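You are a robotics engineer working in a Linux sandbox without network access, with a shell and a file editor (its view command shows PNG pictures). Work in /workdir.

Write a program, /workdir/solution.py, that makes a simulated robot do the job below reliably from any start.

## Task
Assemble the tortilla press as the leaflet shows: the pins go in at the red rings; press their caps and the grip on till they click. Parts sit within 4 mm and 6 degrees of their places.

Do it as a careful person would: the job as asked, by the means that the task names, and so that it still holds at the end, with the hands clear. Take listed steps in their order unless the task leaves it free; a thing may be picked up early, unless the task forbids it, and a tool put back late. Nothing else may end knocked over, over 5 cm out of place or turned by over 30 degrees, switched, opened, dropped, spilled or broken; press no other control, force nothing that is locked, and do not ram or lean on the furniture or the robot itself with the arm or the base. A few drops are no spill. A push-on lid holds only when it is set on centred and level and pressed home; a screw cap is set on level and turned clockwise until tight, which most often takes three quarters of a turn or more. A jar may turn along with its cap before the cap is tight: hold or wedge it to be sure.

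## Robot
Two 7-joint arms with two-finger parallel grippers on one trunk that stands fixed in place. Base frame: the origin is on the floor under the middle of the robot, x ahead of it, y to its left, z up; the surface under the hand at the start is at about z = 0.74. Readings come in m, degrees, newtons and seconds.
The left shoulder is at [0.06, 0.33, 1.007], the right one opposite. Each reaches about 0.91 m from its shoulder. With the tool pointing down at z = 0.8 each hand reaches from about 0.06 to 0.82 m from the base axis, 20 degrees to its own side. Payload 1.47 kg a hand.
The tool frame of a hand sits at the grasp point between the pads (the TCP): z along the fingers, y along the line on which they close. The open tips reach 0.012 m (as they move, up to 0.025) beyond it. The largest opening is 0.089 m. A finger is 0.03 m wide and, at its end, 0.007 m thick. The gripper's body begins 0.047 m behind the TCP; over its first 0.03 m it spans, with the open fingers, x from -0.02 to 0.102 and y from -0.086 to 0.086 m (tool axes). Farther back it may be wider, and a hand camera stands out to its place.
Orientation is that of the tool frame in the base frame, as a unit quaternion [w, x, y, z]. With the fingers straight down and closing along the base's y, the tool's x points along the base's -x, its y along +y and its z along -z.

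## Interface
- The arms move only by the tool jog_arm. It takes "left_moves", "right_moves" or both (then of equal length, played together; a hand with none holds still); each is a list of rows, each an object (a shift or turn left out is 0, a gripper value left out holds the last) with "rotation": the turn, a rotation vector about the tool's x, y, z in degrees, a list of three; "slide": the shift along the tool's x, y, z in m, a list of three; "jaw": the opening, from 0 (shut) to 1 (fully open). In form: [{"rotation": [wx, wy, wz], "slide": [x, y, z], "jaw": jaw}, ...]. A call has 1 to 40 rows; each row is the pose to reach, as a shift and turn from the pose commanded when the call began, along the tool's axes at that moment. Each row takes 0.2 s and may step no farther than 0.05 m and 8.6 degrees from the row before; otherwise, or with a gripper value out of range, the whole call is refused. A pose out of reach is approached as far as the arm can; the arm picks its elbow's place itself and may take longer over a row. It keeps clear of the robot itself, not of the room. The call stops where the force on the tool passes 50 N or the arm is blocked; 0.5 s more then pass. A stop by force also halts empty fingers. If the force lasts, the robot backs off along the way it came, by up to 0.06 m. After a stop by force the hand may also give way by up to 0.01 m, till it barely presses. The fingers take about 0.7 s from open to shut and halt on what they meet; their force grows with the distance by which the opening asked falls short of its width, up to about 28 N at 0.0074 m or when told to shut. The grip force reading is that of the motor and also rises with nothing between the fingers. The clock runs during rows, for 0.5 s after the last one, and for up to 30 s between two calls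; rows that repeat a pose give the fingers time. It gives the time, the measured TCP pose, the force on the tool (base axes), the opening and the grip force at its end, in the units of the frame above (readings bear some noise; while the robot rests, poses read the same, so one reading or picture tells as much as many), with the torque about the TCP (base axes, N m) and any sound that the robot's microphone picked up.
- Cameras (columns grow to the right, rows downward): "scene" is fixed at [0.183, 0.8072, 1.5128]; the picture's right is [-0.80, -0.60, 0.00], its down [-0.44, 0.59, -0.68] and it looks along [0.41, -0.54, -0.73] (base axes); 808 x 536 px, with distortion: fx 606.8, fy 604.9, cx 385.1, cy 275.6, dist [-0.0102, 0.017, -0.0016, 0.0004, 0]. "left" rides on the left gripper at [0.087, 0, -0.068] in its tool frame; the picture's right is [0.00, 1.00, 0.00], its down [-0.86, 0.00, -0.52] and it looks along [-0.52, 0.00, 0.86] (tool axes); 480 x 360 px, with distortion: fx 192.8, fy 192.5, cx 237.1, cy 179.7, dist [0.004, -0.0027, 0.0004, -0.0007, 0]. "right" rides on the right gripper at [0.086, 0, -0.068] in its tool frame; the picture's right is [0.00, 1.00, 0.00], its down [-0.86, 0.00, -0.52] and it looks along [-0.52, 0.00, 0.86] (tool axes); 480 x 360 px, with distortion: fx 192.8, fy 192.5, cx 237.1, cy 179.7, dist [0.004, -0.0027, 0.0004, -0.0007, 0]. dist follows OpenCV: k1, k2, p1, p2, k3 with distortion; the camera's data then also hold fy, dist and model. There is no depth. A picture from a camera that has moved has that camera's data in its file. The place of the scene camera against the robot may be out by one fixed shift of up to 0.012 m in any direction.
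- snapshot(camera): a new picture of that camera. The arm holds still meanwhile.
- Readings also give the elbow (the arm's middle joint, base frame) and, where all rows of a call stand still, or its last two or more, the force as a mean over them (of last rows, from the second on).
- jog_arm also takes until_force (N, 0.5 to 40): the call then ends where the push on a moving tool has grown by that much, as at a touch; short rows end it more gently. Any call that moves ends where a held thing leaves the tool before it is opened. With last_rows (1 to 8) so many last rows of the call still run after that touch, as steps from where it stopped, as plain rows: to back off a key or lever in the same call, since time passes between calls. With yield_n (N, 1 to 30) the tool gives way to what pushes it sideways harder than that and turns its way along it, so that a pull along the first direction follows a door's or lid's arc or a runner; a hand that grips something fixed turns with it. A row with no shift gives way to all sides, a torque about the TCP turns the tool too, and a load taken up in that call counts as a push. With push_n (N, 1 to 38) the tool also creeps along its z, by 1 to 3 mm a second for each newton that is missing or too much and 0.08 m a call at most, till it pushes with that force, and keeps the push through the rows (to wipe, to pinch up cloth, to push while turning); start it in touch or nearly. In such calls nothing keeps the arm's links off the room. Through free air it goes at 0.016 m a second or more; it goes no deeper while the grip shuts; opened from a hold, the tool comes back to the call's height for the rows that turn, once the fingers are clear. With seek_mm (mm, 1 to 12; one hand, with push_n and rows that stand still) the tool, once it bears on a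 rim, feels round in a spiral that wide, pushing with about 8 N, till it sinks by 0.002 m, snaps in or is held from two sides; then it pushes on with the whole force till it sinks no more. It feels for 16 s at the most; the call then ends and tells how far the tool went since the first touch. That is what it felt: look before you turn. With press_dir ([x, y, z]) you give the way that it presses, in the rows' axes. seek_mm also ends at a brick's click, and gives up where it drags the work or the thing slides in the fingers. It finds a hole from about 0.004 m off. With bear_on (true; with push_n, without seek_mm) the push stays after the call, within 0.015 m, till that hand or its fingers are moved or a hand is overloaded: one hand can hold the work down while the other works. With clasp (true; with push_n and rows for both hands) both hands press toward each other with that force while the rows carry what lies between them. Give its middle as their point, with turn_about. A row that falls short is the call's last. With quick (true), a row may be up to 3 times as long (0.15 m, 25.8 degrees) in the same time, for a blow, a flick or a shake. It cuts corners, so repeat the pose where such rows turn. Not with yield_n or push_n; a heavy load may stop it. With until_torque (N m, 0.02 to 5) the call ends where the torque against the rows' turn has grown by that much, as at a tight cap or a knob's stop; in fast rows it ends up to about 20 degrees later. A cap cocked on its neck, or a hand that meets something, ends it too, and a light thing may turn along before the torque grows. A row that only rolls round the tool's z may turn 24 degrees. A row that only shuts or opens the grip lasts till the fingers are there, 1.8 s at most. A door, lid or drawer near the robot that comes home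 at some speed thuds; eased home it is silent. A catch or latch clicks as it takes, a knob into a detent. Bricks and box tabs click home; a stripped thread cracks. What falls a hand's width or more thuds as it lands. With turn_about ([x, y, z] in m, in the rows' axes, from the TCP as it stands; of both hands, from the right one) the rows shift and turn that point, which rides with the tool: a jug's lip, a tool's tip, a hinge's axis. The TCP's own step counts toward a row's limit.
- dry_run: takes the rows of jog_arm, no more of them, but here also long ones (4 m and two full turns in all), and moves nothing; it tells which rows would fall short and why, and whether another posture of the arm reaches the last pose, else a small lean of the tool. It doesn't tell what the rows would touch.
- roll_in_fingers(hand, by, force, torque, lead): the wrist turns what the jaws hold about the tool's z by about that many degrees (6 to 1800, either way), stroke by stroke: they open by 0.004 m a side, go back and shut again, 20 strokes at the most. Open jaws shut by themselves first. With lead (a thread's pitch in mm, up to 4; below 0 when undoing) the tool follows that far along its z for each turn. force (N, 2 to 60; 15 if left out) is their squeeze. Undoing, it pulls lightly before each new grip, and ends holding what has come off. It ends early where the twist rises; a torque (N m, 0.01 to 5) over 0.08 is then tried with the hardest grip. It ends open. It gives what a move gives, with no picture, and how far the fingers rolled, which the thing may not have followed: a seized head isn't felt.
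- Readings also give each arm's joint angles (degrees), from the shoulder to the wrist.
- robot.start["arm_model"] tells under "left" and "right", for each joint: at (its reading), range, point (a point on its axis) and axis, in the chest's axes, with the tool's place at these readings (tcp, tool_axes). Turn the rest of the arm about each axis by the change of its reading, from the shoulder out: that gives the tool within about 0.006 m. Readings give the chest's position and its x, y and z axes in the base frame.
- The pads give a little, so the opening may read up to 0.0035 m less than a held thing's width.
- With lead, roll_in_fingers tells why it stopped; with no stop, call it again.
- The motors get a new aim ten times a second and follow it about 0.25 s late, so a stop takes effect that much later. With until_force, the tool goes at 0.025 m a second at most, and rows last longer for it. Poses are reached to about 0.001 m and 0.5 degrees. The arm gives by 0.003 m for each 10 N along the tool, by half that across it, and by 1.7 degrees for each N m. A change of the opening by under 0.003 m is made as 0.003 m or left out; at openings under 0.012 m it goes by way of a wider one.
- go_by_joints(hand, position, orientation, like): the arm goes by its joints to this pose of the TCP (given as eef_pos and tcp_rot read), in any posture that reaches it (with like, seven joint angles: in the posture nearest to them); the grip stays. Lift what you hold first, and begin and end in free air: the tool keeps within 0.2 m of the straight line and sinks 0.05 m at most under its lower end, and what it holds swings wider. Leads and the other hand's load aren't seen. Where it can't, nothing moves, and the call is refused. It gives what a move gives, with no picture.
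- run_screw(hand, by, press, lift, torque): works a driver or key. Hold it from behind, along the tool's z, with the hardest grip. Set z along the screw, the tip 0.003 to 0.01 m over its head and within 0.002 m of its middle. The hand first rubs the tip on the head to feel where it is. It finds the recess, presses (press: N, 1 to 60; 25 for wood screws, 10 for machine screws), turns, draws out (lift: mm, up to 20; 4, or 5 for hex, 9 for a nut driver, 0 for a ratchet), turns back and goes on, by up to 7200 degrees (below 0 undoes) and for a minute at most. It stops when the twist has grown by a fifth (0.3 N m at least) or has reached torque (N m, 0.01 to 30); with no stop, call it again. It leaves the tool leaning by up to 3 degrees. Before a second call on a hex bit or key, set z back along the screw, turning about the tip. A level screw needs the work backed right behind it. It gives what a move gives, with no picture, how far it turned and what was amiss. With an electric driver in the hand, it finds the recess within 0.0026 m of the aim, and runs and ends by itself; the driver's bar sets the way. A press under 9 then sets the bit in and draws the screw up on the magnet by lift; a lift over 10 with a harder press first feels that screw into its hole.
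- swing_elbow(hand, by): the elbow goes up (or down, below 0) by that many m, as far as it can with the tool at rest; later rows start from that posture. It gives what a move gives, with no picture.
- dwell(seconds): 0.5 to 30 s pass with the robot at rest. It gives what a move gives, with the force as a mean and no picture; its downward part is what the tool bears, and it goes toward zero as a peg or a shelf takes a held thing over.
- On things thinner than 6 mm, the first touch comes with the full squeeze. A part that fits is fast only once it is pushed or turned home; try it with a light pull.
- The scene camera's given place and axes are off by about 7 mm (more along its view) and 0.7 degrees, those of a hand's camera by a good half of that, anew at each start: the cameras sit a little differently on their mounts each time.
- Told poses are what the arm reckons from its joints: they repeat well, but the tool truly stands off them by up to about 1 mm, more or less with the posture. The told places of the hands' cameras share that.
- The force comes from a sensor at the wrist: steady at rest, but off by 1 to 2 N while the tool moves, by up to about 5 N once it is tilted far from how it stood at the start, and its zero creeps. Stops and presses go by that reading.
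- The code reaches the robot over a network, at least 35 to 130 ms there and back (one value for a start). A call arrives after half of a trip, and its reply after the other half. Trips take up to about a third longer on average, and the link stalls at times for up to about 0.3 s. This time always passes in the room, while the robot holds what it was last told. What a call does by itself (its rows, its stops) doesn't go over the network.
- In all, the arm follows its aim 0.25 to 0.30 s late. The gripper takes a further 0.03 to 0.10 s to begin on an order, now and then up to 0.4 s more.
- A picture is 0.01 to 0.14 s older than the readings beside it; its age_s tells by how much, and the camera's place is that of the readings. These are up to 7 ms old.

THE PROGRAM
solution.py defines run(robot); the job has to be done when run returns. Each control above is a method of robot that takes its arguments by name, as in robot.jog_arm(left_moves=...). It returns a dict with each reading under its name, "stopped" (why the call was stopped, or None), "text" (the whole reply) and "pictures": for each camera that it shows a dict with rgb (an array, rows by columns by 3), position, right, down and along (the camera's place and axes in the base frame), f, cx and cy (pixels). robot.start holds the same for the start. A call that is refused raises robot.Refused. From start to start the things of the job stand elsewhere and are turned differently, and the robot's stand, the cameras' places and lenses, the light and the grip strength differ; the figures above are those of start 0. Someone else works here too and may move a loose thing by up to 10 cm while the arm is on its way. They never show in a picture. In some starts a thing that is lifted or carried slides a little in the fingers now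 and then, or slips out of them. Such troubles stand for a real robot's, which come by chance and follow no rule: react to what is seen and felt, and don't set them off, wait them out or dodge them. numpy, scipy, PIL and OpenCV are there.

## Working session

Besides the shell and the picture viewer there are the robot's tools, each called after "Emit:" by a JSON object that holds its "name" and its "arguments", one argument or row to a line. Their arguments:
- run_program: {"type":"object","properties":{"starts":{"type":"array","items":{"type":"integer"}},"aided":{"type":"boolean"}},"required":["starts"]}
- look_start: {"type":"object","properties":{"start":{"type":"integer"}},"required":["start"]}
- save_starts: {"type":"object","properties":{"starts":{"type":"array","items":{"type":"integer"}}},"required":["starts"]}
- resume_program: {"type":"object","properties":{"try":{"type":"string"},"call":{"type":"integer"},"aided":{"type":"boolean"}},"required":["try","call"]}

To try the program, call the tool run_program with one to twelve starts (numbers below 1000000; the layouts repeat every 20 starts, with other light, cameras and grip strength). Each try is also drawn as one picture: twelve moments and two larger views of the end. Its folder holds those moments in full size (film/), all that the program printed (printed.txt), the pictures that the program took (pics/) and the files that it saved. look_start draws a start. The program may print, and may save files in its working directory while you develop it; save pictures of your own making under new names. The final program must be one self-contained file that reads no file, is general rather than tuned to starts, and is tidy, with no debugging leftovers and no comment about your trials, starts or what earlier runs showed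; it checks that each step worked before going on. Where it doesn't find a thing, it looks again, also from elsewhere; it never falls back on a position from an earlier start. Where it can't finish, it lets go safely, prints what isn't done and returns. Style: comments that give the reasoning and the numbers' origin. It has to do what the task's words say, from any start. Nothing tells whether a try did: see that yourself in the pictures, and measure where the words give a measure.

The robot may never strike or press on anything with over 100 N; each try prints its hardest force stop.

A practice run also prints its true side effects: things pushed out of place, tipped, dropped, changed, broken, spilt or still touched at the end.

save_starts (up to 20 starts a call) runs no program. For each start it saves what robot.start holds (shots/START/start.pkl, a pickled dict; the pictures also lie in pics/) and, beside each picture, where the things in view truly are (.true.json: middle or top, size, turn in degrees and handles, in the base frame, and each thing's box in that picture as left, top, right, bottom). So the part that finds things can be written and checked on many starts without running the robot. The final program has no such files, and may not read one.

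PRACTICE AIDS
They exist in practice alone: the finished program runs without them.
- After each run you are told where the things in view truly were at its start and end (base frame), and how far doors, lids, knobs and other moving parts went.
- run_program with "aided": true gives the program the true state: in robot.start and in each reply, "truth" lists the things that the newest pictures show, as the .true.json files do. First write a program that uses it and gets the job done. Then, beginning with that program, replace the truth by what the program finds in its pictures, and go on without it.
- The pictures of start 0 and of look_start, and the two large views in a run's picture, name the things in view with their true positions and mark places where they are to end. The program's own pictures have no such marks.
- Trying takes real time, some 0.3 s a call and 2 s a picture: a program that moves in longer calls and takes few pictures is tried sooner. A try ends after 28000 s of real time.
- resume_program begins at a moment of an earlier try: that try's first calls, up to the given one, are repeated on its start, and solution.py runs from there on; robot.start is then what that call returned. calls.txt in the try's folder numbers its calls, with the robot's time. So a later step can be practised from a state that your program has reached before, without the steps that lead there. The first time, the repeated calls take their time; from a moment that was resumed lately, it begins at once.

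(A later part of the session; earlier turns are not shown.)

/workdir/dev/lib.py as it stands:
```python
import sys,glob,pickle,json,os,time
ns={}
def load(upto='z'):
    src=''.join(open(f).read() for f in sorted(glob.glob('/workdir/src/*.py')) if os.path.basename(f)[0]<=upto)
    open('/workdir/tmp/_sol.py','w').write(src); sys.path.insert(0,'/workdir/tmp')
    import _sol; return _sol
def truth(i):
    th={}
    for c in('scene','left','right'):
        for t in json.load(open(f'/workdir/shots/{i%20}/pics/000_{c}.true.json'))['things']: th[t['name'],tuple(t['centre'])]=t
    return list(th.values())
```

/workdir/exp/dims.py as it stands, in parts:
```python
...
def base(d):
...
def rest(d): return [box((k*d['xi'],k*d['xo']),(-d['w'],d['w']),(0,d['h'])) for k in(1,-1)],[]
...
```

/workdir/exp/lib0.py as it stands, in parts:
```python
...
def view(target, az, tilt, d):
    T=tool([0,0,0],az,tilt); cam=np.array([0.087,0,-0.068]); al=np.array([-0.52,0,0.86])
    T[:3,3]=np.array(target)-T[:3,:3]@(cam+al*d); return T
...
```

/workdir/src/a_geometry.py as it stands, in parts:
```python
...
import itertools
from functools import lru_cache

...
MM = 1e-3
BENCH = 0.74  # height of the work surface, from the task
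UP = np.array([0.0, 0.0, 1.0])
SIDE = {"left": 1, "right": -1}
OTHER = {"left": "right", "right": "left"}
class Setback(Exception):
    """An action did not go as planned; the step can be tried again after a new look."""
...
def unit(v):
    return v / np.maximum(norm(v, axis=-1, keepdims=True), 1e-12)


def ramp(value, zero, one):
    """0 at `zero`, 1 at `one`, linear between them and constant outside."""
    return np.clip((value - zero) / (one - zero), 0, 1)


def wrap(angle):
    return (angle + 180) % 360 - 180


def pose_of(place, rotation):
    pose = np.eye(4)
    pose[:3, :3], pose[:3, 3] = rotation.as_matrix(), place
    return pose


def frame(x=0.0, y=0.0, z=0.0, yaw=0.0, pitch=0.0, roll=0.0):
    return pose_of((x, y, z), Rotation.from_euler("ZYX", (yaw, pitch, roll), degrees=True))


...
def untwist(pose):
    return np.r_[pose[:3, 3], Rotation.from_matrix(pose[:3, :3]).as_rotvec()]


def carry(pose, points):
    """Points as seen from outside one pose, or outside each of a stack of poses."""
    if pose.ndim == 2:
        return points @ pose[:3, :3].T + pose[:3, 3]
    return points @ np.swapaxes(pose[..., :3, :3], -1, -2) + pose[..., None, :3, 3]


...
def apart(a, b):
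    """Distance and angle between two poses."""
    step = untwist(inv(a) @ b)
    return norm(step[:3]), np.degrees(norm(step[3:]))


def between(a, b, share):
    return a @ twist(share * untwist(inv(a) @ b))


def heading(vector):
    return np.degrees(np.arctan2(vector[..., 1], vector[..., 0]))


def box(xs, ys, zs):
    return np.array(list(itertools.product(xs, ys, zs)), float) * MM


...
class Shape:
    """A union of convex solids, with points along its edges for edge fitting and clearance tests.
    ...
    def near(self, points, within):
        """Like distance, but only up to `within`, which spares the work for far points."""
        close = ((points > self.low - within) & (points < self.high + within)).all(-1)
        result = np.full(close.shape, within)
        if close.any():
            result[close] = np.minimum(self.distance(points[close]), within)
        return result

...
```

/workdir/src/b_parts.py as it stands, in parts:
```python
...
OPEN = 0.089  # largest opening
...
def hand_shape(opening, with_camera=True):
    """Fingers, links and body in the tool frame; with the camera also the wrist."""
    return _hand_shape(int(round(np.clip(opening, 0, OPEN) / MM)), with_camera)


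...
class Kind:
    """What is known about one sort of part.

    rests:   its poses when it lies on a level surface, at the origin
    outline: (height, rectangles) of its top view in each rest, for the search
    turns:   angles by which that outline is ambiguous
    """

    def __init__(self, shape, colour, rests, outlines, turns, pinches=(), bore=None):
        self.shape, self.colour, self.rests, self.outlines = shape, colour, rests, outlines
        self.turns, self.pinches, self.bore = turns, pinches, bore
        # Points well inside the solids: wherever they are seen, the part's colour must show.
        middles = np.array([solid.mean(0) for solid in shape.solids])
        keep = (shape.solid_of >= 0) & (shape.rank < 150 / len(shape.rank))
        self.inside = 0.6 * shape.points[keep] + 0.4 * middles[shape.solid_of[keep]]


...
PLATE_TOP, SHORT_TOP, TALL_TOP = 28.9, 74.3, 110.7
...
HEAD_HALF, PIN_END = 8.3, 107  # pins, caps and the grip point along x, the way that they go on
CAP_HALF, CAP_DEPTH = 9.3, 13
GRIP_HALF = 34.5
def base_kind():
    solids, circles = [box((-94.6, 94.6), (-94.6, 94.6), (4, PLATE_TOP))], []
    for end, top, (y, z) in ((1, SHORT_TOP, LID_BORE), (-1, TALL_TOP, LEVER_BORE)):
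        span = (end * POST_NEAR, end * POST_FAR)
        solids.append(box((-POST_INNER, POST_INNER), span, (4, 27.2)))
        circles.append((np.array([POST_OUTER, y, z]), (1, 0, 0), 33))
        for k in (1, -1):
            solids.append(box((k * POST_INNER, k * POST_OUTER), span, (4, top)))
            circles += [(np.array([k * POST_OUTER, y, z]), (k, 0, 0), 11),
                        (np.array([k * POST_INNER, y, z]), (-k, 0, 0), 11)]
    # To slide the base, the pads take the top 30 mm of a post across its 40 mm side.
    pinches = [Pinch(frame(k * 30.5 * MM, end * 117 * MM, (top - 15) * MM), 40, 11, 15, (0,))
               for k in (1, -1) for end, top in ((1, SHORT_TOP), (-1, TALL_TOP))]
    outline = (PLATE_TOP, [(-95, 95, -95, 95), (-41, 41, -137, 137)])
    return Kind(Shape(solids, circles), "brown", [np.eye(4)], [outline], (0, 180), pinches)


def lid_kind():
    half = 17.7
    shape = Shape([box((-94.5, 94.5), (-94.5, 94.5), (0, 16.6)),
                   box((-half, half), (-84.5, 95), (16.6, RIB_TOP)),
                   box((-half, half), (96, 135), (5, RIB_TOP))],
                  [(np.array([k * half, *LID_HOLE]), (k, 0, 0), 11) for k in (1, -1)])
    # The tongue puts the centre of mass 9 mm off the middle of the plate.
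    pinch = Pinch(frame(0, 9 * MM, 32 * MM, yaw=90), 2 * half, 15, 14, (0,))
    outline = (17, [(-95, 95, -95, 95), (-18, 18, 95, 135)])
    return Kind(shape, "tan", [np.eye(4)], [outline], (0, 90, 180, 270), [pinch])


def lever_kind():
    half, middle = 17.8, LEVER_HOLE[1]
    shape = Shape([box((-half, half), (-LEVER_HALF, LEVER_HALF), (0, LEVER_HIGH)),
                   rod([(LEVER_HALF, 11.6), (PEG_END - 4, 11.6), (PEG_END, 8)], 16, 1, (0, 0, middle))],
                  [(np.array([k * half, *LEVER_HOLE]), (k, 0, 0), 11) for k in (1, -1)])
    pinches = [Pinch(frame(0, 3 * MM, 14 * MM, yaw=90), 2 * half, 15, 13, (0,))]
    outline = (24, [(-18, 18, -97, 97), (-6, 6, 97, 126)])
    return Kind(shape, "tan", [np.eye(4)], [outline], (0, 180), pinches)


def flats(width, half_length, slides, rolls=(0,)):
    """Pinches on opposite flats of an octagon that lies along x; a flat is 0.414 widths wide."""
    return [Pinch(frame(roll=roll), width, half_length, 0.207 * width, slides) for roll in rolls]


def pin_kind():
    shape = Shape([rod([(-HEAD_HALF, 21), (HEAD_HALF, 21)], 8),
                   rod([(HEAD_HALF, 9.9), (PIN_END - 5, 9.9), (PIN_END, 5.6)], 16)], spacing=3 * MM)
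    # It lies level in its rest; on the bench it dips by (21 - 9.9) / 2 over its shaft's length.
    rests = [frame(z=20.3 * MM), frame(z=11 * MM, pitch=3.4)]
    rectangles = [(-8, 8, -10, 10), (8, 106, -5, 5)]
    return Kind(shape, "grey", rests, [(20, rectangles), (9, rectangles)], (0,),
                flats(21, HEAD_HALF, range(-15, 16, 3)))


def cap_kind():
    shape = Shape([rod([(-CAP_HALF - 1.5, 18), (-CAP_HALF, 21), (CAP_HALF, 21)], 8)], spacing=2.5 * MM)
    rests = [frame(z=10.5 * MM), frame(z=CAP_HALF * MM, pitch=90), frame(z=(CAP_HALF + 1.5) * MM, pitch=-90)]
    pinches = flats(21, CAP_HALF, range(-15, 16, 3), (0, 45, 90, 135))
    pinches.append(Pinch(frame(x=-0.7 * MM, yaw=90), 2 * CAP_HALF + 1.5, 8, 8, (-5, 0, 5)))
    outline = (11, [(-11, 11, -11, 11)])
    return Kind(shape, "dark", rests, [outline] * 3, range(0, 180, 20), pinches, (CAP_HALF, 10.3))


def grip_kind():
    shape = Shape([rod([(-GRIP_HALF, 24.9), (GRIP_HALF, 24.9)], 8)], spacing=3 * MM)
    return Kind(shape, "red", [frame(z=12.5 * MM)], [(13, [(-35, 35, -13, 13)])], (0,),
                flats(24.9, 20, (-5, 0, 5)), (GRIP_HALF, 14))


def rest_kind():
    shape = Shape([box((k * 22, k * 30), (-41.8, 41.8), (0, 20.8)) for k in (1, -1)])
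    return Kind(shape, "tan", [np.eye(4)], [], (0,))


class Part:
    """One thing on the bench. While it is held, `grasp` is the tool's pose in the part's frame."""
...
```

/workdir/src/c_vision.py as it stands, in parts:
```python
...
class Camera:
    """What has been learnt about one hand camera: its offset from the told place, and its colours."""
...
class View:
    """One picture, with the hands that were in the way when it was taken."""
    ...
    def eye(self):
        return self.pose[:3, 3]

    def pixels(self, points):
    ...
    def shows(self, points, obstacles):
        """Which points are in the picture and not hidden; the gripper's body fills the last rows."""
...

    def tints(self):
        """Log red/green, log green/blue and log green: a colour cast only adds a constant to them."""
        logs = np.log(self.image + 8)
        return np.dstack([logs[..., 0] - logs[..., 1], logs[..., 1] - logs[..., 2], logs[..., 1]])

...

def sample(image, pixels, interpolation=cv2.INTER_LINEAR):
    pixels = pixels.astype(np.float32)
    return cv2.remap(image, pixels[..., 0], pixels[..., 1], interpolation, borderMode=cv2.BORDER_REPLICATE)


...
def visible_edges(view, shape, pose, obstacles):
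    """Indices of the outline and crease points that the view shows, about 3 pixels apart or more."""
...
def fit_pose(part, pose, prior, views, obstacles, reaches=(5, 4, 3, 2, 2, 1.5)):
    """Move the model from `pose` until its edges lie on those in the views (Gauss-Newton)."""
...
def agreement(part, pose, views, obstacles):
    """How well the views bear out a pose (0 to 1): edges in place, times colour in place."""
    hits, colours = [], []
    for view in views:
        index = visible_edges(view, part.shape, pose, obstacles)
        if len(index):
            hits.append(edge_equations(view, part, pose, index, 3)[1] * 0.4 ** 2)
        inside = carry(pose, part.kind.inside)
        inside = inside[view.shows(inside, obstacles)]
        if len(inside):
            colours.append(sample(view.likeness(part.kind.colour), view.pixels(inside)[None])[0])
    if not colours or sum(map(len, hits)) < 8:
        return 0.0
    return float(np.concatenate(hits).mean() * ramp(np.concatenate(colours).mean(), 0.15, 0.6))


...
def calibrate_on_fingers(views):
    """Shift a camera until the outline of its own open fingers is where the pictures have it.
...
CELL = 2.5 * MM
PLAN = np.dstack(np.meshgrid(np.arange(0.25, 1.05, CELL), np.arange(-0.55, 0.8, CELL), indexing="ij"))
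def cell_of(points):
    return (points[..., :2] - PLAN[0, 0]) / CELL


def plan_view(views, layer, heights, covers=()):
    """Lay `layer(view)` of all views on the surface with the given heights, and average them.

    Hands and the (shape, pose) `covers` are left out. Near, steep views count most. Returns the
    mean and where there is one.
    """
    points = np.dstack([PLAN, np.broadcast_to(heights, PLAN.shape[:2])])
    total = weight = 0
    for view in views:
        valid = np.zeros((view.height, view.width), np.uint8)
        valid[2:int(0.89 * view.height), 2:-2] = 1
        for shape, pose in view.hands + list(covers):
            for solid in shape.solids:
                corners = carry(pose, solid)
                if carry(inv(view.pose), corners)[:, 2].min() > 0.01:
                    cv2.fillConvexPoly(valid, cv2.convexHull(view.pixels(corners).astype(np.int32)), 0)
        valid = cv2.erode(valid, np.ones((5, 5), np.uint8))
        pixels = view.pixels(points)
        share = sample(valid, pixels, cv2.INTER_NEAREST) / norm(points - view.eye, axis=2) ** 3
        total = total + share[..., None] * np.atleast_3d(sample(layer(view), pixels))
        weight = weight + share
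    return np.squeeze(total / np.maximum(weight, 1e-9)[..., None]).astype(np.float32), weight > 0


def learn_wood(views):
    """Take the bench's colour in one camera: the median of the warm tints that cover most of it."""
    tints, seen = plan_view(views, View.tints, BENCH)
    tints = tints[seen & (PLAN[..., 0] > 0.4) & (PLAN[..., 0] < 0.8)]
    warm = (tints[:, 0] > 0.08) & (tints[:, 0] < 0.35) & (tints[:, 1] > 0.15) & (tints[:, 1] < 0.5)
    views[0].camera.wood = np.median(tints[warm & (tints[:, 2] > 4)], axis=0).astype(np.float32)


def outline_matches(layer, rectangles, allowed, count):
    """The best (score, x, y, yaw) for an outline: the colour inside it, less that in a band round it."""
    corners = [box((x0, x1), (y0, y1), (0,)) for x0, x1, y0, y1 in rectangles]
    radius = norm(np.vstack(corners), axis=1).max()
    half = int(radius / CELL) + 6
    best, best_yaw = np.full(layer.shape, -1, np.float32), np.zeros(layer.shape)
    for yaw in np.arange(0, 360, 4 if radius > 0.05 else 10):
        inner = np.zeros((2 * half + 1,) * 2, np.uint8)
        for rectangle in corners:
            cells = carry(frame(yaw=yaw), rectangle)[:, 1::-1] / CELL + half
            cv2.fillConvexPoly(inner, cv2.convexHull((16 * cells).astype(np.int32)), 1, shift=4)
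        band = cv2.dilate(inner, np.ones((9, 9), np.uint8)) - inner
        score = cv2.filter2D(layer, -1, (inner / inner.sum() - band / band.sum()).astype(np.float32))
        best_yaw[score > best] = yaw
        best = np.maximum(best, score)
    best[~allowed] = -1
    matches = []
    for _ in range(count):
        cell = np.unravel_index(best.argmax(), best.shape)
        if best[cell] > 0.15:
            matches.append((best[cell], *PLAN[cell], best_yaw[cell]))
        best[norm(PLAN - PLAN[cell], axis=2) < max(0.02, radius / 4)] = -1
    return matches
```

View /workdir/tmp/a.png

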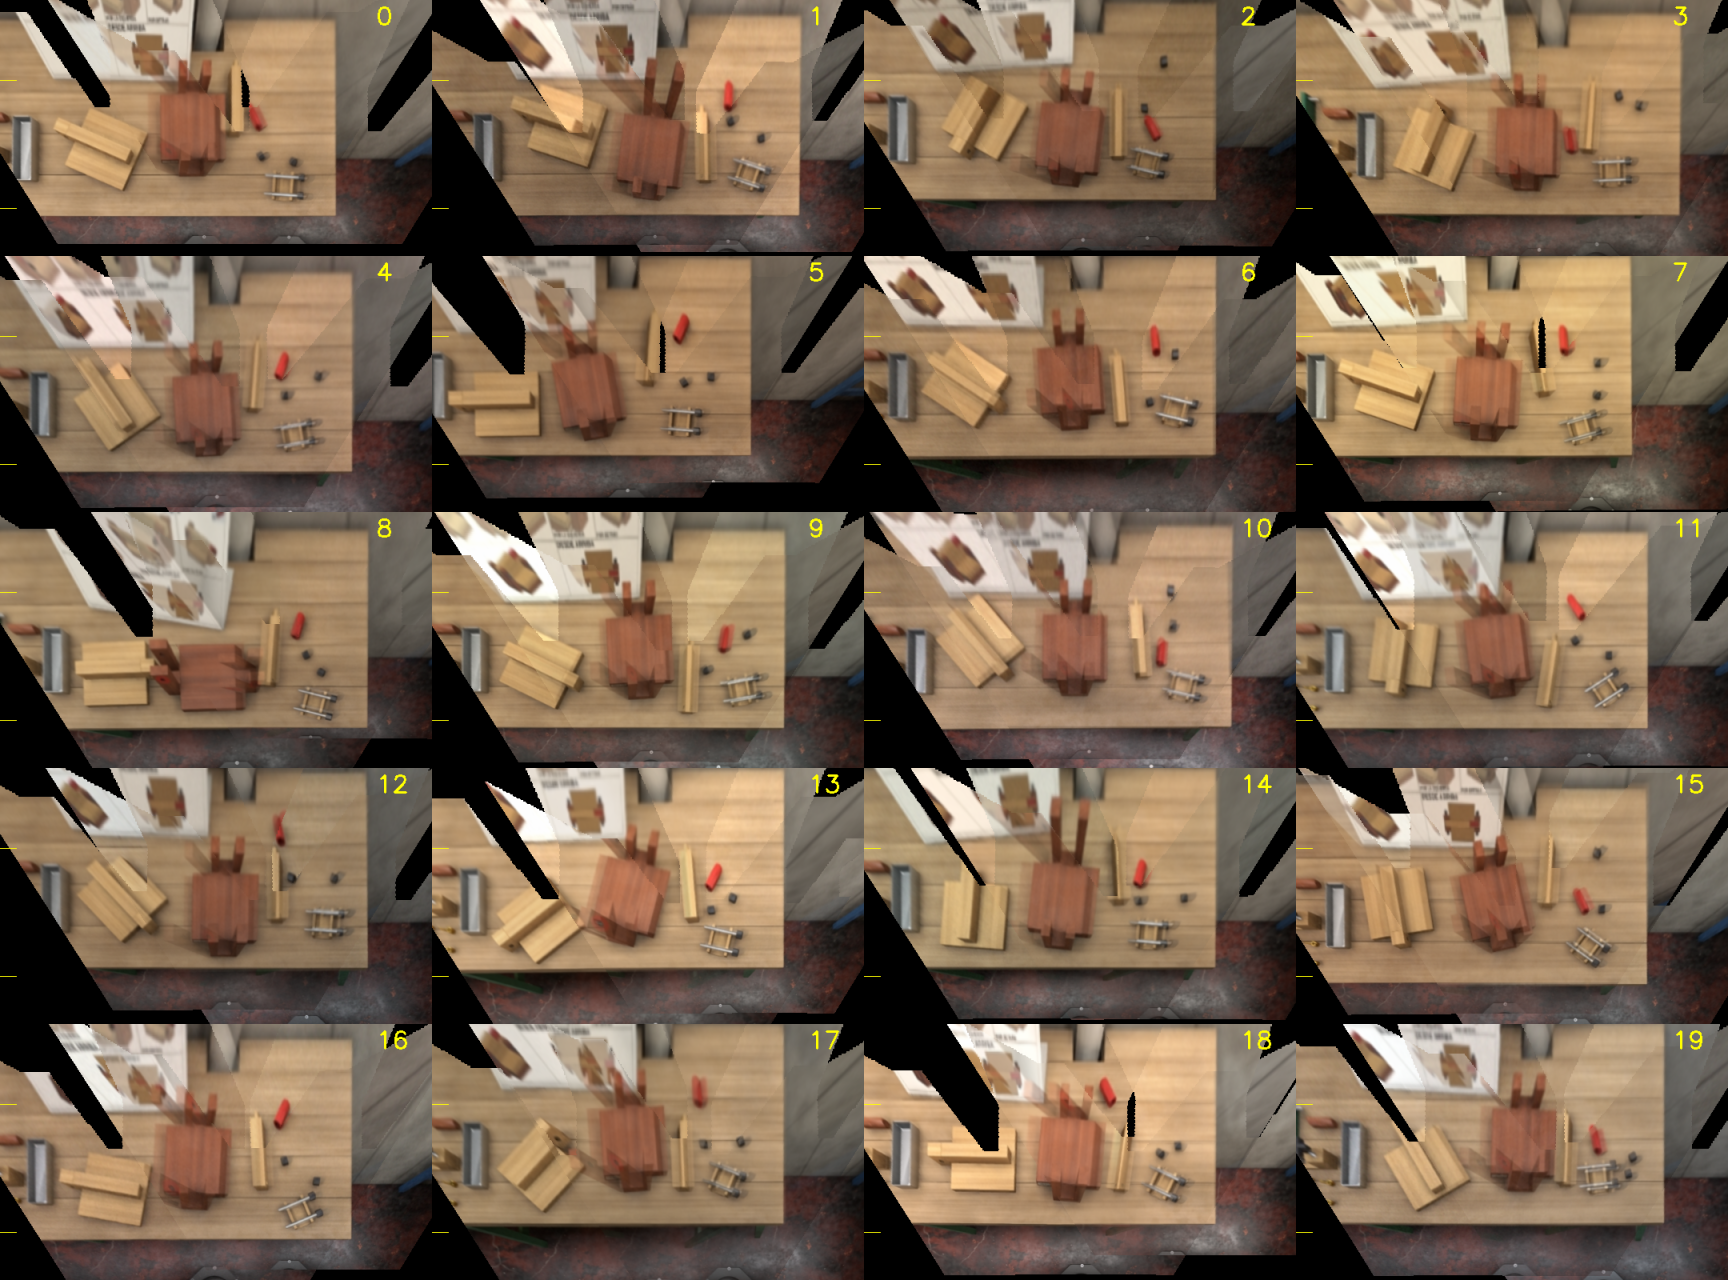

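```bash
cd /workdir && python - <<'EOF'
import re
s=open('src/c_vision.py').read()
a=s.index('    def tints(self):'); b=s.index('def sample(')
s=s[:a]+'''    @cached_property
    def tints(self):
        """Log red/green, log green/blue and log green: a colour cast only adds a constant to them."""
        logs = np.log(self.image + 8)
        return np.dstack([logs[..., 0] - logs[..., 1], logs[..., 1] - logs[..., 2], logs[..., 1]])

    def likeness(self, colour, pixels):
        """How much the picture has the named colour at these pixels (0 to 1), against the bench's wood.

        The limits lie halfway between the values that the materials show under different lights.
        """
        red, yellow, bright = np.moveaxis(sample(self.tints, pixels) - self.camera.wood, -1, 0)
        grey = ramp(red + yellow, -0.1, -0.25)
        if colour == "wood":
            return ramp(np.abs(red), 0.12, 0.07) * ramp(np.abs(yellow), 0.14, 0.08) * ramp(bright, -0.9, -0.6)
        if colour == "tan":
            return ramp(yellow + 0.2 * np.maximum(bright, 0), 0.04, 0.1) * ramp(red - yellow, 0.1, 0.03)
        if colour == "brown":
            return ramp(red - yellow / 2, 0.08, 0.17) * ramp(red - 2 * yellow, 0.8, 0.6)
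        if colour == "red":
            return ramp(red - 2 * yellow, 0.5, 0.8)
        if colour == "dark":
            return np.maximum(grey * ramp(bright, 0.2, -0.05), ramp(bright, -0.7, -1) * ramp(red, 0.1, 0))
        if colour == "white":
            return grey * ramp(bright, 0.0, 0.15)
        return grey


'''+s[b:]
s=s.replace("colours.append(sample(view.likeness(part.kind.colour), view.pixels(inside)[None])[0])","colours.append(view.likeness(part.kind.colour, view.pixels(inside)[None])[0])")
s=s.replace('''def plan_view(views, layer, heights, covers=()):
    """Lay `layer(view)` of all views on the surface with the given heights, and average them.
''','''def plan_view(views, colour, heights, covers=()):
    """The views' likeness to a colour (or with None their tints), laid on a surface of given heights.
''')
s=s.replace("total = total + share[..., None] * np.atleast_3d(sample(layer(view), pixels))","layer = view.likeness(colour, pixels) if colour else sample(view.tints, pixels)\n        total = total + share[..., None] * np.atleast_3d(layer)")
s=s.replace("plan_view(views, View.tints, BENCH)","plan_view(views, None, BENCH)")
open('src/c_vision.py','w').write(s)
s=open('src/a_geometry.py').read()
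s=s.replace("from functools import lru_cache","from functools import cached_property, lru_cache")
s+='''
def corner_gaps(shape, poses, obstacles, within=0.01):
    """A quick, hopeful version of gap for many poses at once, from the shape's corners alone."""
    least = np.full(poses.shape[:-2], within)
    for other, other_pose in obstacles:
        least = np.minimum(least, other.near(carry(inv(other_pose) @ poses, shape.corners), within).min(-1))
    return least


def cheapest(costs, extra, limit=np.inf):
    """The least sum of a table of costs and a slow `extra(*index) -> (cost, result)`, and its result."""
    best = limit, None
    for flat in np.argsort(costs, axis=None):
        index = np.unravel_index(flat, costs.shape)
        if costs[index] >= best[0]:
            break
        cost, result = extra(*index)
        if costs[index] + cost < best[0]:
            best = costs[index] + cost, result
    return best

'''
open('src/a_geometry.py','w').write(s)
EOF
cat > src/d_world.py <<'EOF'

# ------------------------------------------------------------------------------------------- world

CONVINCING = 0.45  # true poses mostly reach an agreement of 0.6 to 0.9, false ones stay under 0.35


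class World:
    """Where everything is, as far as the pictures have shown it."""

    def __init__(self):
        pin, cap = pin_kind(), cap_kind()
        self.base, self.lid = Part("base", base_kind()), Part("lid", lid_kind())
        self.lever, self.grip = Part("lever", lever_kind()), Part("grip", grip_kind())
        self.pins, self.caps = [Part("pin", pin) for _ in "12"], [Part("cap", cap) for _ in "12"]
        self.parts = [self.base, self.lid, self.lever, self.grip, *self.pins, *self.caps]
        self.rest = Part("pin rest", rest_kind())
        self.mounted = []  # what rides on the base
        self.room = [(Shape([box((200, 1200), (-800, 1000), (-50, 0))], spacing=1), frame(z=BENCH))]
        self.inland = np.ones(PLAN.shape[:2])  # distance from the edge of the free bench top

    def things(self, *without):
        """The (shape, pose) of the parts and the pin rest, as far as they are known."""
        return [(part.shape, part.pose) for part in self.parts + [self.rest]
                if part.pose is not None and part not in without]

    def obstacles(self, *without):
        return self.things(*without) + self.room

    def map_room(self, views):
        """Find the bench top and the leaflet that stands on it."""
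        def hull_of(mask):
            mask = cv2.morphologyEx(mask.astype(np.uint8), cv2.MORPH_OPEN, np.ones((5, 5), np.uint8))
            contours = cv2.findContours(mask, cv2.RETR_EXTERNAL, cv2.CHAIN_APPROX_SIMPLE)[0]
            return cv2.convexHull(max(contours, key=cv2.contourArea)) if contours else None

        bench = hull_of(plan_view(views, "wood", BENCH)[0] > 0.5)
        if bench is None:
            raise Setback("the bench is not to be seen")
        top = cv2.fillConvexPoly(np.zeros(PLAN.shape[:2], np.uint8), bench, 1)
        # A pipe runs up the back wall and stands 0.08 m into the bench: keep in front of that.
        wall = PLAN[bench[:, 0, 1].max(), 0, 0] - 0.085
        self.room[1:] = [(Shape([box((0, 300), (-800, 1000), (0, 800))], spacing=1), frame(wall, 0, BENCH))]
        sheet = hull_of((plan_view(views, "white", BENCH)[0] > 0.5) & (PLAN[..., 0] > wall - 0.3))
        if sheet is not None:
            # The leaflet's foot is the longest side of the white patch that faces the robot.
            ends = cv2.approxPolyDP(sheet, 2, True)[:, 0, ::-1] * CELL + PLAN[0, 0]
            sides = [(a, b) for a, b in zip(ends, np.roll(ends, 1, axis=0))
                     if abs(b[0] - a[0]) < 0.6 * abs(b[1] - a[1]) and a[0] + b[0] < 2 * ends[:, 0].mean()]
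            if sides:
                a, b = sorted(max(sides, key=lambda side: norm(side[1] - side[0])), key=lambda end: end[1])
                half = norm(b - a) / MM / 2
                span = (min(-half, half - 420) if half < 180 else -half) - 10, max(half, 420 - half) + 10
                # It is an A3 sheet, 265 mm high, that leans back by at least 100 mm.
                wedge = np.vstack([box((0, 250), span, (0,)), box((100, 130), span, (270,))])
                pose = frame(*(a + b) / 2, BENCH, heading(b - a) - 90)
                self.room.append((Shape([wedge], spacing=0.02), pose))
        points = np.dstack([PLAN, np.full(PLAN.shape[:2], BENCH + 0.002)])
        for shape, pose in self.room[1:]:
            top[shape.distance(carry(inv(pose), points)) < 0] = 0
        self.inland = cv2.distanceTransform(np.pad(top, 1), cv2.DIST_L2, 5)[1:-1, 1:-1] * CELL

    def inland_at(self, points):
        cells = np.clip(cell_of(points).round().astype(int), 0, np.subtract(PLAN.shape[:2], 1))
        return self.inland[cells[..., 0], cells[..., 1]]

    def relief(self, part):
        """The height of what a part could lie on, over the plan."""
        heights = np.full(PLAN.shape[:2], BENCH, np.float32)
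        solids = [carry(other.pose, solid) for other in (self.base, self.lid, self.lever)
                  if other.pose is not None and other is not part and not other.hand
                  for solid in other.shape.solids]
        for solid in sorted(solids, key=lambda corners: corners[:, 2].max()):
            outline = cv2.convexHull(cell_of(solid)[:, ::-1].round().astype(np.int32))
            cv2.fillConvexPoly(heights, outline, float(solid[:, 2].max()))
        return heights

    def best_fit(self, part, guesses, views, prior=on_level):
        """Fit from each guess, in the four nearest views that show it; the best (agreement, pose)."""
        others, results = self.things(part), [(0.0, None)]
        for guess in guesses:
            inside = carry(guess, part.kind.inside)
            worth = [view.shows(inside, others).mean() / norm(view.eye - guess[:3, 3]) ** 2 for view in views]
            chosen = [views[k] for k in np.argsort(worth)[::-1][:4] if worth[k] > 0]
            pose = fit_pose(part, guess, prior(guess), chosen, others)
            results.append((agreement(part, pose, chosen, others), pose))
        return max(results, key=lambda result: result[0])

    def search(self, part, views):
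        """Find a loose part anywhere on the bench. Returns whether it was found."""
        kind, family = part.kind, {"grey": "dark"}
        alike = [(other.shape, other.pose) for other in self.parts
                 if other is not part and other.pose is not None
                 and family.get(other.kind.colour, other.kind.colour) == family.get(kind.colour, kind.colour)]
        relief = self.relief(part) if part not in (self.base, self.lid) else np.full(PLAN.shape[:2], BENCH)
        candidates = []
        for rests, height, rectangles in kind.outlines:
            layer = plan_view(views, kind.colour, relief + height * MM, alike)[0]
            for score, cell, yaw in outline_matches(layer, rectangles, self.inland > 0.005, 4):
                candidates.append((score, [frame(*PLAN[cell], relief[cell], yaw + turn) @ rest
                                           for turn in kind.turns for rest in rests]))
        best = CONVINCING, None
        for score, guesses in sorted(candidates, key=lambda candidate: -candidate[0]):
            if best[1] is not None and score < 0.85 * leading:
                break
            result = self.best_fit(part, guesses, views)
            if result[0] > best[0] and all(shape.distance(carry(inv(pose), result[1][:3, 3])) > 0
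                                           for shape, pose in self.things(part)):
                best, leading = result, score
        part.pose = best[1]
        return part.pose is not None

    def find_rest(self, views):
        """The rest lies under the middle of a pin's shaft, 27 mm to one side."""
        guesses = [frame(*carry(pin.pose, np.array([55, side, 0]) * MM)[:2], BENCH, heading(pin.pose[:, 0]))
                   for pin in self.pins if pin.pose is not None and pin not in self.mounted
                   for side in (27, -27)]
        self.rest.pose = self.best_fit(self.rest, guesses, views)[1]

    def move_base(self, pose):
        change = pose @ inv(self.base.pose)
        for part in [self.base] + self.mounted:
            if not part.hand:
                part.pose = change @ part.pose

EOF
cat > src/e_arms.py <<'EOF'

# -------------------------------------------------------------------------------------------- arms

FINGERS_DOWN = np.diag([-1.0, 1, -1, 1])  # with the camera looking along x


def tool_at(place, spin=0.0, lean=(0.0, 0.0)):
    """A tool pose: fingers down, the camera facing `spin`, then leant by a rotation vector's x and y."""
    turn = Rotation.from_rotvec([*lean, 0], degrees=True) * Rotation.from_euler("z", spin, degrees=True)
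    return pose_of(place, turn) @ FINGERS_DOWN


def spin_and_lean(tool):
    fingers = tool[:3, 2]
    lean = unit(np.cross(-UP, fingers))[:2] * np.degrees(np.arccos(np.clip(-fingers[2], -1, 1)))
    return heading((inv(tool_at((0, 0, 0), 0, lean)) @ tool)[:, 0] * (1, -1, 1, 1)), lean


def posture(hand, tools):
    """Estimate the shoulder-to-wrist distance and the last joint's angle, with the elbow up.

    Lengths are those of robot.start["arm_model"]: upper arm 0.298, forearm 0.351 with its axis 13
    degrees off that line, and the wrist 0.247 behind the TCP and 0.076 beside the tool's axis.
    """
    axis = tools[..., :3, 2]
    flange = tools[..., :3, 3] - 0.247 * axis - (0.06, 0.33 * SIDE[hand], 1.007)

    def across(vector):
        return vector - (vector * axis).sum(-1, keepdims=True) * axis

    outward = offset = unit(across(flange))
    for _ in range(3):
        wrist = flange - 0.076 * offset
        span = norm(wrist, axis=-1, keepdims=True)
        bend = np.arccos(np.clip((span ** 2 + 0.351 ** 2 - 0.298 ** 2) / (2 * span * 0.351), -1, 1))
        pitch = np.arcsin(wrist[..., 2:] / span) - bend - np.radians(13)
        forearm = np.concatenate([unit(wrist[..., :2]) * np.cos(pitch), np.sin(pitch)], -1)
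        offset = unit(across(forearm) + 0.35 * outward)  # the elbow swings to keep the wrist outward
    roll = np.arctan2((tools[..., :3, 1] * offset).sum(-1), (tools[..., :3, 0] * offset).sum(-1))
    return span[..., 0], SIDE[hand] * np.degrees(roll)


class Arms:
    """The robot's readings and its plain moves."""

    def __init__(self, robot):
        self.robot = robot
        self.tool, self.opening, self.force, self.roll = {}, {}, {}, {}
        self.failed = {hand: [] for hand in SIDE}  # poses that proved out of reach
        self.clicked = False
        self.read(robot.start)

    def read(self, reply):
        for hand in SIDE:
            w, x, y, z = reply[f"{hand}_tcp_rot"]
            self.tool[hand] = pose_of(reply[f"{hand}_eef_pos"], Rotation.from_quat([x, y, z, w]))
            self.opening[hand] = reply[f"{hand}_width"]
            self.force[hand] = np.array(reply.get(f"{hand}_mean force", reply[f"{hand}_force"]))
            self.roll[hand] = reply[f"{hand}_joint angles"][6]
        self.clicked |= "click" in reply["text"]
        return reply.get("stopped")

    def strain(self, hand, tools):
        """A cost for poses near the end of the reach (0.649) or of the last joint, or far from upright."""
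        span, roll = posture(hand, tools)
        lean = np.degrees(np.arccos(np.clip(-tools[..., 2, 2], -1, 1)))
        cost = 1.5 * ramp(span, 0.55, 0.635) ** 2 + ramp(np.abs(roll), 110, 168) ** 2 + 0.4 * (lean / 45) ** 2
        out = (span > 0.635) | (span < 0.27) | (np.abs(roll) > 168) | (lean > 56)
        for pose in self.failed[hand]:
            out |= norm(tools[..., :3, :] - pose[:3], axis=-2) @ (1, 1, 1, 6) < 0.9
        return np.where(out, np.inf, cost)

    def rows(self, hand, poses):
        steps = [untwist(inv(self.tool[hand]) @ pose) for pose in poses]
        return [{"slide": step[:3].tolist(), "rotation": np.degrees(step[3:]).tolist()} for step in steps]

    def follow(self, hand, waypoints, opening=None, pace=0.035, **options):
        """Go through the waypoints at `pace` metres a row. Returns why the move stopped, or None."""
        poses, last = [], self.tool[hand]
        for waypoint in waypoints:
            distance, angle = apart(last, waypoint)
            count = int(max(distance / pace, angle / 7.5)) + 1
            poses += [between(last, waypoint, (k + 1) / count) for k in range(count)]
            last = waypoint
        while poses:
            # A call turns by less than half a turn, so that its rotation vectors stay continuous.
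            count = next((k for k, pose in enumerate(poses) if apart(self.tool[hand], pose)[1] > 150), len(poses))
            chunk, poses = poses[:min(count, 38)], poses[min(count, 38):]
            rows = self.rows(hand, chunk + chunk[-1:] * (2 - bool(poses)))
            if opening is not None:
                rows[0]["jaw"] = float(np.clip(opening / OPEN, 0, 1))
            stopped = self.read(self.robot.jog_arm(**{f"{hand}_moves": rows}, **options))
            if stopped:
                return stopped
            distance, angle = apart(self.tool[hand], chunk[-1])
            if distance > 0.008 or angle > 1.0 + 3 * (not poses):
                if distance > 0.008 or angle > 4:
                    return "the arm fell short"
                return self.follow(hand, poses, None, pace, **options)
        return None

    def set_jaw(self, hand, opening):
        self.read(self.robot.jog_arm(**{f"{hand}_moves": [{"jaw": float(np.clip(opening / OPEN, 0, 1))}] * 2}))

    def shift_both(self, shifts):
        """Shift each hand by a few millimetres in the base frame, and read the forces at rest."""
        moves = {f"{hand}_moves": [{"slide": (self.tool[hand][:3, :3].T @ shift).tolist()}] * 4
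                 for hand, shift in shifts.items()}
        return self.read(self.robot.jog_arm(**moves))

    def reaches(self, hand, waypoints):
        reply = self.robot.dry_run(**{f"{hand}_moves": self.rows(hand, waypoints)})
        return "fall short" not in reply["text"]

    def raise_elbow(self, hand, roll):
        """Take the posture with the elbow up and a little out, leaving the tool where it is."""
        tool = self.tool[hand]
        bearing = -SIDE[hand] * heading(tool[:3, 3] - (0.06, 0.33 * SIDE[hand], 0))
        x, y, z, w = Rotation.from_matrix(tool[:3, :3]).as_quat()
        try:
            self.read(self.robot.go_by_joints(hand=hand, position=tool[:3, 3].tolist(), orientation=[w, x, y, z],
                                              like=[bearing - 20, 20, 25, 100, -10, 75, float(roll)]))
        except self.robot.Refused:
            pass

    def arc(self, hand, start, goal):
        """Poses from one to the other, spinning the way round that the last joint allows."""
        (spin, lean), (end_spin, end_lean) = spin_and_lean(start), spin_and_lean(goal)
        expected = SIDE[hand] * (posture(hand, goal)[1] - self.roll[hand])
        turn = expected + wrap(end_spin - spin - expected)
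        count = int(max(norm(goal[:3, 3] - start[:3, 3]) / 0.03, (abs(turn) + norm(end_lean - lean)) / 13)) + 1
        return [tool_at(start[:3, 3] + share * (goal[:3, 3] - start[:3, 3]), spin + share * turn,
                        lean + share * (end_lean - lean)) for share in np.linspace(0, 1, count + 1)]

EOF
python - <<'EOF'
s=open('/workdir/src/b_parts.py').read()
s=s.replace('''    rests:   its poses when it lies on a level surface, at the origin
    outline: (height, rectangles) of its top view in each rest, for the search
    turns:   angles by which that outline is ambiguous
    """

    def __init__(self, shape, colour, rests, outlines, turns, pinches=(), bore=None):
        self.shape, self.colour, self.rests, self.outlines = shape, colour, rests, outlines
''','''    outlines: for the search, (poses in which it can lie on a level, height, rectangles of its top view)
    turns:    angles by which an outline is ambiguous
    bore:     where along x its mouth is, and how wide
    """

    def __init__(self, shape, colour, outlines, turns, pinches=(), bore=None):
        self.shape, self.colour, self.outlines = shape, colour, outlines
''')
s=s.replace('''    outline = (PLATE_TOP, [(-95, 95, -95, 95), (-41, 41, -137, 137)])
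    return Kind(Shape(solids, circles), "brown", [np.eye(4)], [outline], (0, 180), pinches)''','''    outline = ([np.eye(4)], PLATE_TOP, [(-95, 95, -95, 95), (-41, 41, -137, 137)])
    return Kind(Shape(solids, circles), "brown", [outline], (0, 180), pinches)''')
s=s.replace('''    outline = (17, [(-95, 95, -95, 95), (-18, 18, 95, 135)])
    return Kind(shape, "tan", [np.eye(4)], [outline],''','''    outline = ([np.eye(4)], 17, [(-95, 95, -95, 95), (-18, 18, 95, 135)])
    return Kind(shape, "tan", [outline],''')
s=s.replace('''    outline = (24, [(-18, 18, -97, 97), (-6, 6, 97, 126)])
    return Kind(shape, "tan", [np.eye(4)], [outline],''','''    outline = ([np.eye(4)], 20, [(-18, 18, -97, 97), (-6, 6, 97, 126)])
    return Kind(shape, "tan", [outline],''')
s=s.replace('''    rests = [frame(z=20.3 * MM), frame(z=11 * MM, pitch=3.4)]
    rectangles = [(-8, 8, -10, 10), (8, 106, -5, 5)]
    return Kind(shape, "grey", rests, [(20, rectangles), (9, rectangles)], (0,),
                flats(21, HEAD_HALF, range(-15, 16, 3)))''','''    rectangles = [(-8, 8, -10, 10), (8, 106, -5, 5)]
    outlines = [([frame(z=11 * MM, pitch=3.4)], 9, rectangles), ([frame(z=20.3 * MM)], 20, rectangles)]
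    return Kind(shape, "grey", outlines, (0,), flats(21, HEAD_HALF, range(-15, 16, 3)))''')
s=s.replace('''    outline = (11, [(-11, 11, -11, 11)])
    return Kind(shape, "dark", rests, [outline] * 3, range(0, 180, 20), pinches, (CAP_HALF, 10.3))''','''    outline = (rests[:1], 11, [(-11, 11, -11, 11)])
    return Kind(shape, "dark", [outline], range(0, 180, 30), pinches, (CAP_HALF, 10.3))''')
s=s.replace('''    return Kind(shape, "red", [frame(z=12.5 * MM)], [(13, [(-35, 35, -13, 13)])], (0,),
                flats(24.9, 20, (-5, 0, 5)), (GRIP_HALF, 14))''','''    outline = ([frame(z=12.5 * MM)], 13, [(-35, 35, -13, 13)])
    return Kind(shape, "red", [outline], (0,), flats(24.9, 20, (-5, 0, 5)), (GRIP_HALF, 14))''')
s=s.replace('return Kind(shape, "tan", [np.eye(4)], [], (0,))','return Kind(shape, "tan", [], (0,))')
open('/workdir/src/b_parts.py','w').write(s)
s=open('/workdir/src/c_vision.py').read()
s=s.replace("matches.append((best[cell], *PLAN[cell], best_yaw[cell]))","matches.append((best[cell], cell, best_yaw[cell]))").replace("The best (score, x, y, yaw)","The best (score, cell, yaw)")
open('/workdir/src/c_vision.py','w').write(s)
EOF
cat >> dev/lib.py <<'EOF'
import numpy as np, cv2
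def overlay(S,view,things,scale=3,extra=()):
    im=cv2.resize(np.clip(view.image,0,255).astype(np.uint8)[...,::-1],None,fx=scale,fy=scale,interpolation=cv2.INTER_CUBIC)
    for k,(sh,T) in enumerate(things):
        i=S.visible_edges(view,sh,T,[t for j,t in enumerate(things) if j!=k])
        for u in view.pixels(S.carry(T,sh.points[i])): cv2.circle(im,tuple(((u+.5)*scale-.5).round().astype(int)),1,(255,255,0),-1)
    for sh,T in extra:
        for u in view.pixels(S.carry(T,sh.points)): cv2.circle(im,tuple(((u+.5)*scale-.5).round().astype(int)),1,(255,0,255),-1)
    return im
NAMES={'base':'press base','lid':'press lid','lever':'press lever','grip':'lever grip','pin':'hinge pin','cap':'end cap','pin rest':'pin rest'}
CENTRE={'lid':(0,.02,0),'lever':(0,.014,0),'pin':(.05,0,0)}; YAW={'pin':180,'cap':-99,'grip':-90}
def true_pose(S,name,t):
    z={'pin':.7603,'cap':.7505,'grip':.7525}.get(name,.74)
    return S.frame(*t['centre'][:2],z,t['yaw']+YAW.get(name,0))@S.frame(*-np.array(CENTRE.get(name,(0,0,0))))
def errors(S,w,i):
    out=[]
    for p in w.parts+[w.rest]:
        if p.pose is None: out.append(f'{p.name}:MISSING'); continue
        T=min((true_pose(S,p.name,t) for t in truth(i) if t['name']==NAMES[p.name]),key=lambda T:np.linalg.norm(T[:3,3]-p.pose[:3,3]))
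        d=np.linalg.norm(T[:3,3]-p.pose[:3,3])*1000; a=S.wrap(S.heading(p.pose[:,0])-S.heading(T[:,0]))
        if p.name in('cap','grip','pin rest'): a=(a+90)%180-90
        out.append(f'{p.name[-4:]}:{d:.1f}/{a:.0f}'+('!!' if d>5 or abs(a)>(8 if p.name!='cap' else 99) else ''))
    return ' '.join(out)
EOF
cat > dev/t3.py <<'EOF'
import sys; sys.path.insert(0,'dev')
from lib import *
S=load('e'); globals().update({k:v for k,v in vars(S).items() if not k.startswith('__')})
for i in map(int,sys.argv[1:]):
    s=pickle.load(open(f'shots/{i}/start.pkl','rb')); views=[]; t=time.time()
    for c in SIDE:
        o=OTHER[c]; w,x,y,z=s[o+'_tcp_rot']
        v=View(s['pictures'][c],Camera(),0.089,(hand_shape(0.089),pose_of(s[o+'_eef_pos'],Rotation.from_quat([x,y,z,w])))); calibrate_on_fingers([v]); learn_wood([v]); views.append(v)
    w=World(); w.map_room(views)
    for p in w.parts: w.search(p,views)
    w.find_rest(views)
    print(i,f'{time.time()-t:.0f}s',errors(S,w,i),[round(agreement(p,p.pose,views,w.things(p)),2) for p in w.parts+[w.rest] if p.pose is not None],len(w.room))
    cv2.imwrite(f'tmp/s{i}.png',np.hstack([overlay(S,v,w.things(),2,w.room[2:]) for v in views]))
EOF
python dev/t3.py $(seq 0 19)
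```

```text
0 7s base:MISSING lid:2.7/0 ever:3.3/-0 grip:3.6/1 pin:1.5/-0 pin:1.0/0 cap:2.9/4 cap:2.2/12 rest:1.7/0 [0.82, 0.65, 0.62, 0.67, 0.59, 0.67, 0.51, 0.62] 3
1 7s base:2.3/-0 lid:1.6/-0 ever:2.9/0 grip:4.9/1 pin:1.6/-1 pin:1.5/-1 cap:3.0/-3 cap:3.2/6 rest:2.8/-0 [0.61, 0.78, 0.83, 0.49, 0.63, 0.62, 0.58, 0.49, 0.65] 3
2 7s base:2.4/-0 lid:6.3/-1!! ever:1.2/-2 grip:MISSING pin:9.8/-3!! pin:9.6/-3!! cap:3.9/-4 cap:3.1/3 rest:7.5/-1!! [0.45, 0.47, 0.46, 0.63, 0.59, 0.89, 0.76, 0.19] 3
3 7s base:3.4/-1 lid:7.5/-0!! lever:MISSING grip:2.9/2 pin:2.0/-1 pin:11.9/-3!! cap:6.5/-1!! cap:963.0/-88!! rest:2.6/-1 [0.5, 0.49, 0.51, 0.5, 0.5, 0.72, 0.6, 0.2] 3
4 7s base:1.8/0 lid:3.5/-0 ever:2.2/-0 grip:2.5/-1 pin:1.8/0 pin:2.1/0 cap:2.9/4 cap:3.5/23 rest:2.4/1 [0.58, 0.59, 0.75, 0.53, 0.64, 0.63, 0.6, 0.51, 0.37] 3
5 6s base:3.2/0 lid:2.5/-0 ever:5.8/-1!! grip:3.8/0 pin:2.8/-0 pin:3.5/-0 cap:2.2/-2 cap:1.5/1 rest:3.0/0 [0.55, 0.75, 0.55, 0.69, 0.58, 0.53, 0.64, 0.61, 0.63] 3
6 6s base:MISSING lid:3.1/-0 ever:16.6/0!! grip:2.4/-1 pin:12.0/-2!! pin:13.2/-2!! cap:2.6/-2 cap:1.4/2 rest:10.7/0!! [0.54, 0.48, 0.62, 0.62, 0.61, 0.94, 0.59, 0.11] 3
7 6s base:3.0/0 lid:10.2/0!! lever:MISSING grip:1.0/0 pin:0.9/-1 pin:0.6/-1 cap:0.2/1 cap:0.2/5 rest:1.4/0 [0.53, 0.6, 0.59, 0.62, 0.53, 0.73, 0.65, 0.57] 3
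8 7s base:0.7/-0 lid:2.6/1 ever:1.1/-0 grip:2.1/-1 pin:1.2/-1 pin:2.0/-1 cap:0.5/1 cap:0.8/0 rest:0.7/-1 [0.62, 0.8, 0.69, 0.47, 0.54, 0.5, 0.55, 0.47, 0.52] 3
9 7s base:3.0/0 lid:5.5/0!! ever:2.8/0 grip:4.6/0 pin:2.1/-0 pin:2.4/0 cap:2.5/2 cap:3.5/-5 rest:3.6/0 [0.68, 0.67, 0.83, 0.58, 0.62, 0.6, 0.66, 0.63, 0.45] 3
10 7s base:MISSING lid:MISSING ever:10.4/0!! grip:MISSING pin:MISSING pin:MISSING cap:5.3/19!! cap:MISSING pin rest:MISSING [0.55, 0.62] 3
11 7s base:2.1/-0 lid:1.8/-0 ever:2.2/-0 grip:6.7/0!! pin:2.9/-0 pin:5.3/-0!! cap:3.0/-1 cap:3.5/-6 rest:2.2/0 [0.58, 0.63, 0.73, 0.47, 0.58, 0.58, 0.65, 0.57, 0.42] 3
12 7s base:MISSING lid:MISSING ever:4.5/-0 grip:11.0/-3!! pin:1.5/0 pin:1.3/-0 cap:3.9/-1 cap:2.9/2 rest:2.2/1 [0.7, 0.54, 0.52, 0.52, 0.61, 0.59, 0.55] 3
13 6s base:2.8/1 lid:6.1/1!! ever:14.2/-0!! grip:3.8/-0 pin:0.7/-1 pin:0.2/-0 cap:1.3/-3 cap:1.4/9 rest:0.5/0 [0.58, 0.73, 0.47, 0.64, 0.64, 0.62, 0.6, 0.58, 0.39] 3
14 7s base:3.8/-0 lid:3.1/-1 lever:MISSING grip:1.9/2 pin:1.0/-0 pin:1.0/-0 cap:3.1/-2 cap:0.3/2 rest:1.8/0 [0.53, 0.65, 0.48, 0.67, 0.63, 0.54, 0.5, 0.55] 3
15 8s base:MISSING lid:2.8/1 ever:4.8/-0 grip:MISSING pin:9.6/-1!! pin:782.0/-50!! cap:3.5/-4 cap:6.2/3!! rest:3.4/-1 [0.63, 0.67, 0.48, 0.49, 0.54, 0.59, 0.48] 3
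16 8s base:MISSING lid:1.2/1 ever:2.2/0 grip:0.5/1 pin:1.0/-1 pin:1.5/-1 cap:1.5/-0 cap:1.4/4 rest:3.0/0 [0.71, 0.77, 0.54, 0.51, 0.5, 0.65, 0.64, 0.48] 3
17 7s base:MISSING lid:5.7/-1!! ever:3.2/-2 grip:MISSING pin:1.4/-1 pin:1.7/-0 cap:2.1/0 cap:7.0/-47!! rest:2.0/-0 [0.54, 0.45, 0.59, 0.58, 0.56, 0.52, 0.46] 3
18 7s base:3.0/-1 lid:2.1/-0 ever:8.3/-1!! grip:MISSING pin:10.0/-2!! pin:10.0/-3!! cap:2.8/-1 cap:780.8/65!! rest:1.7/-1 [0.59, 0.86, 0.73, 0.59, 0.56, 0.54, 0.52, 0.56] 3
19 7s base:MISSING lid:2.5/-1 ever:10.2/-0!! grip:5.1/-3!! pin:2.8/-0 pin:2.4/0 cap:3.8/75 cap:847.8/68!! rest:3.0/1 [0.8, 0.63, 0.49, 0.51, 0.48, 0.51, 0.49, 0.45] 3
```

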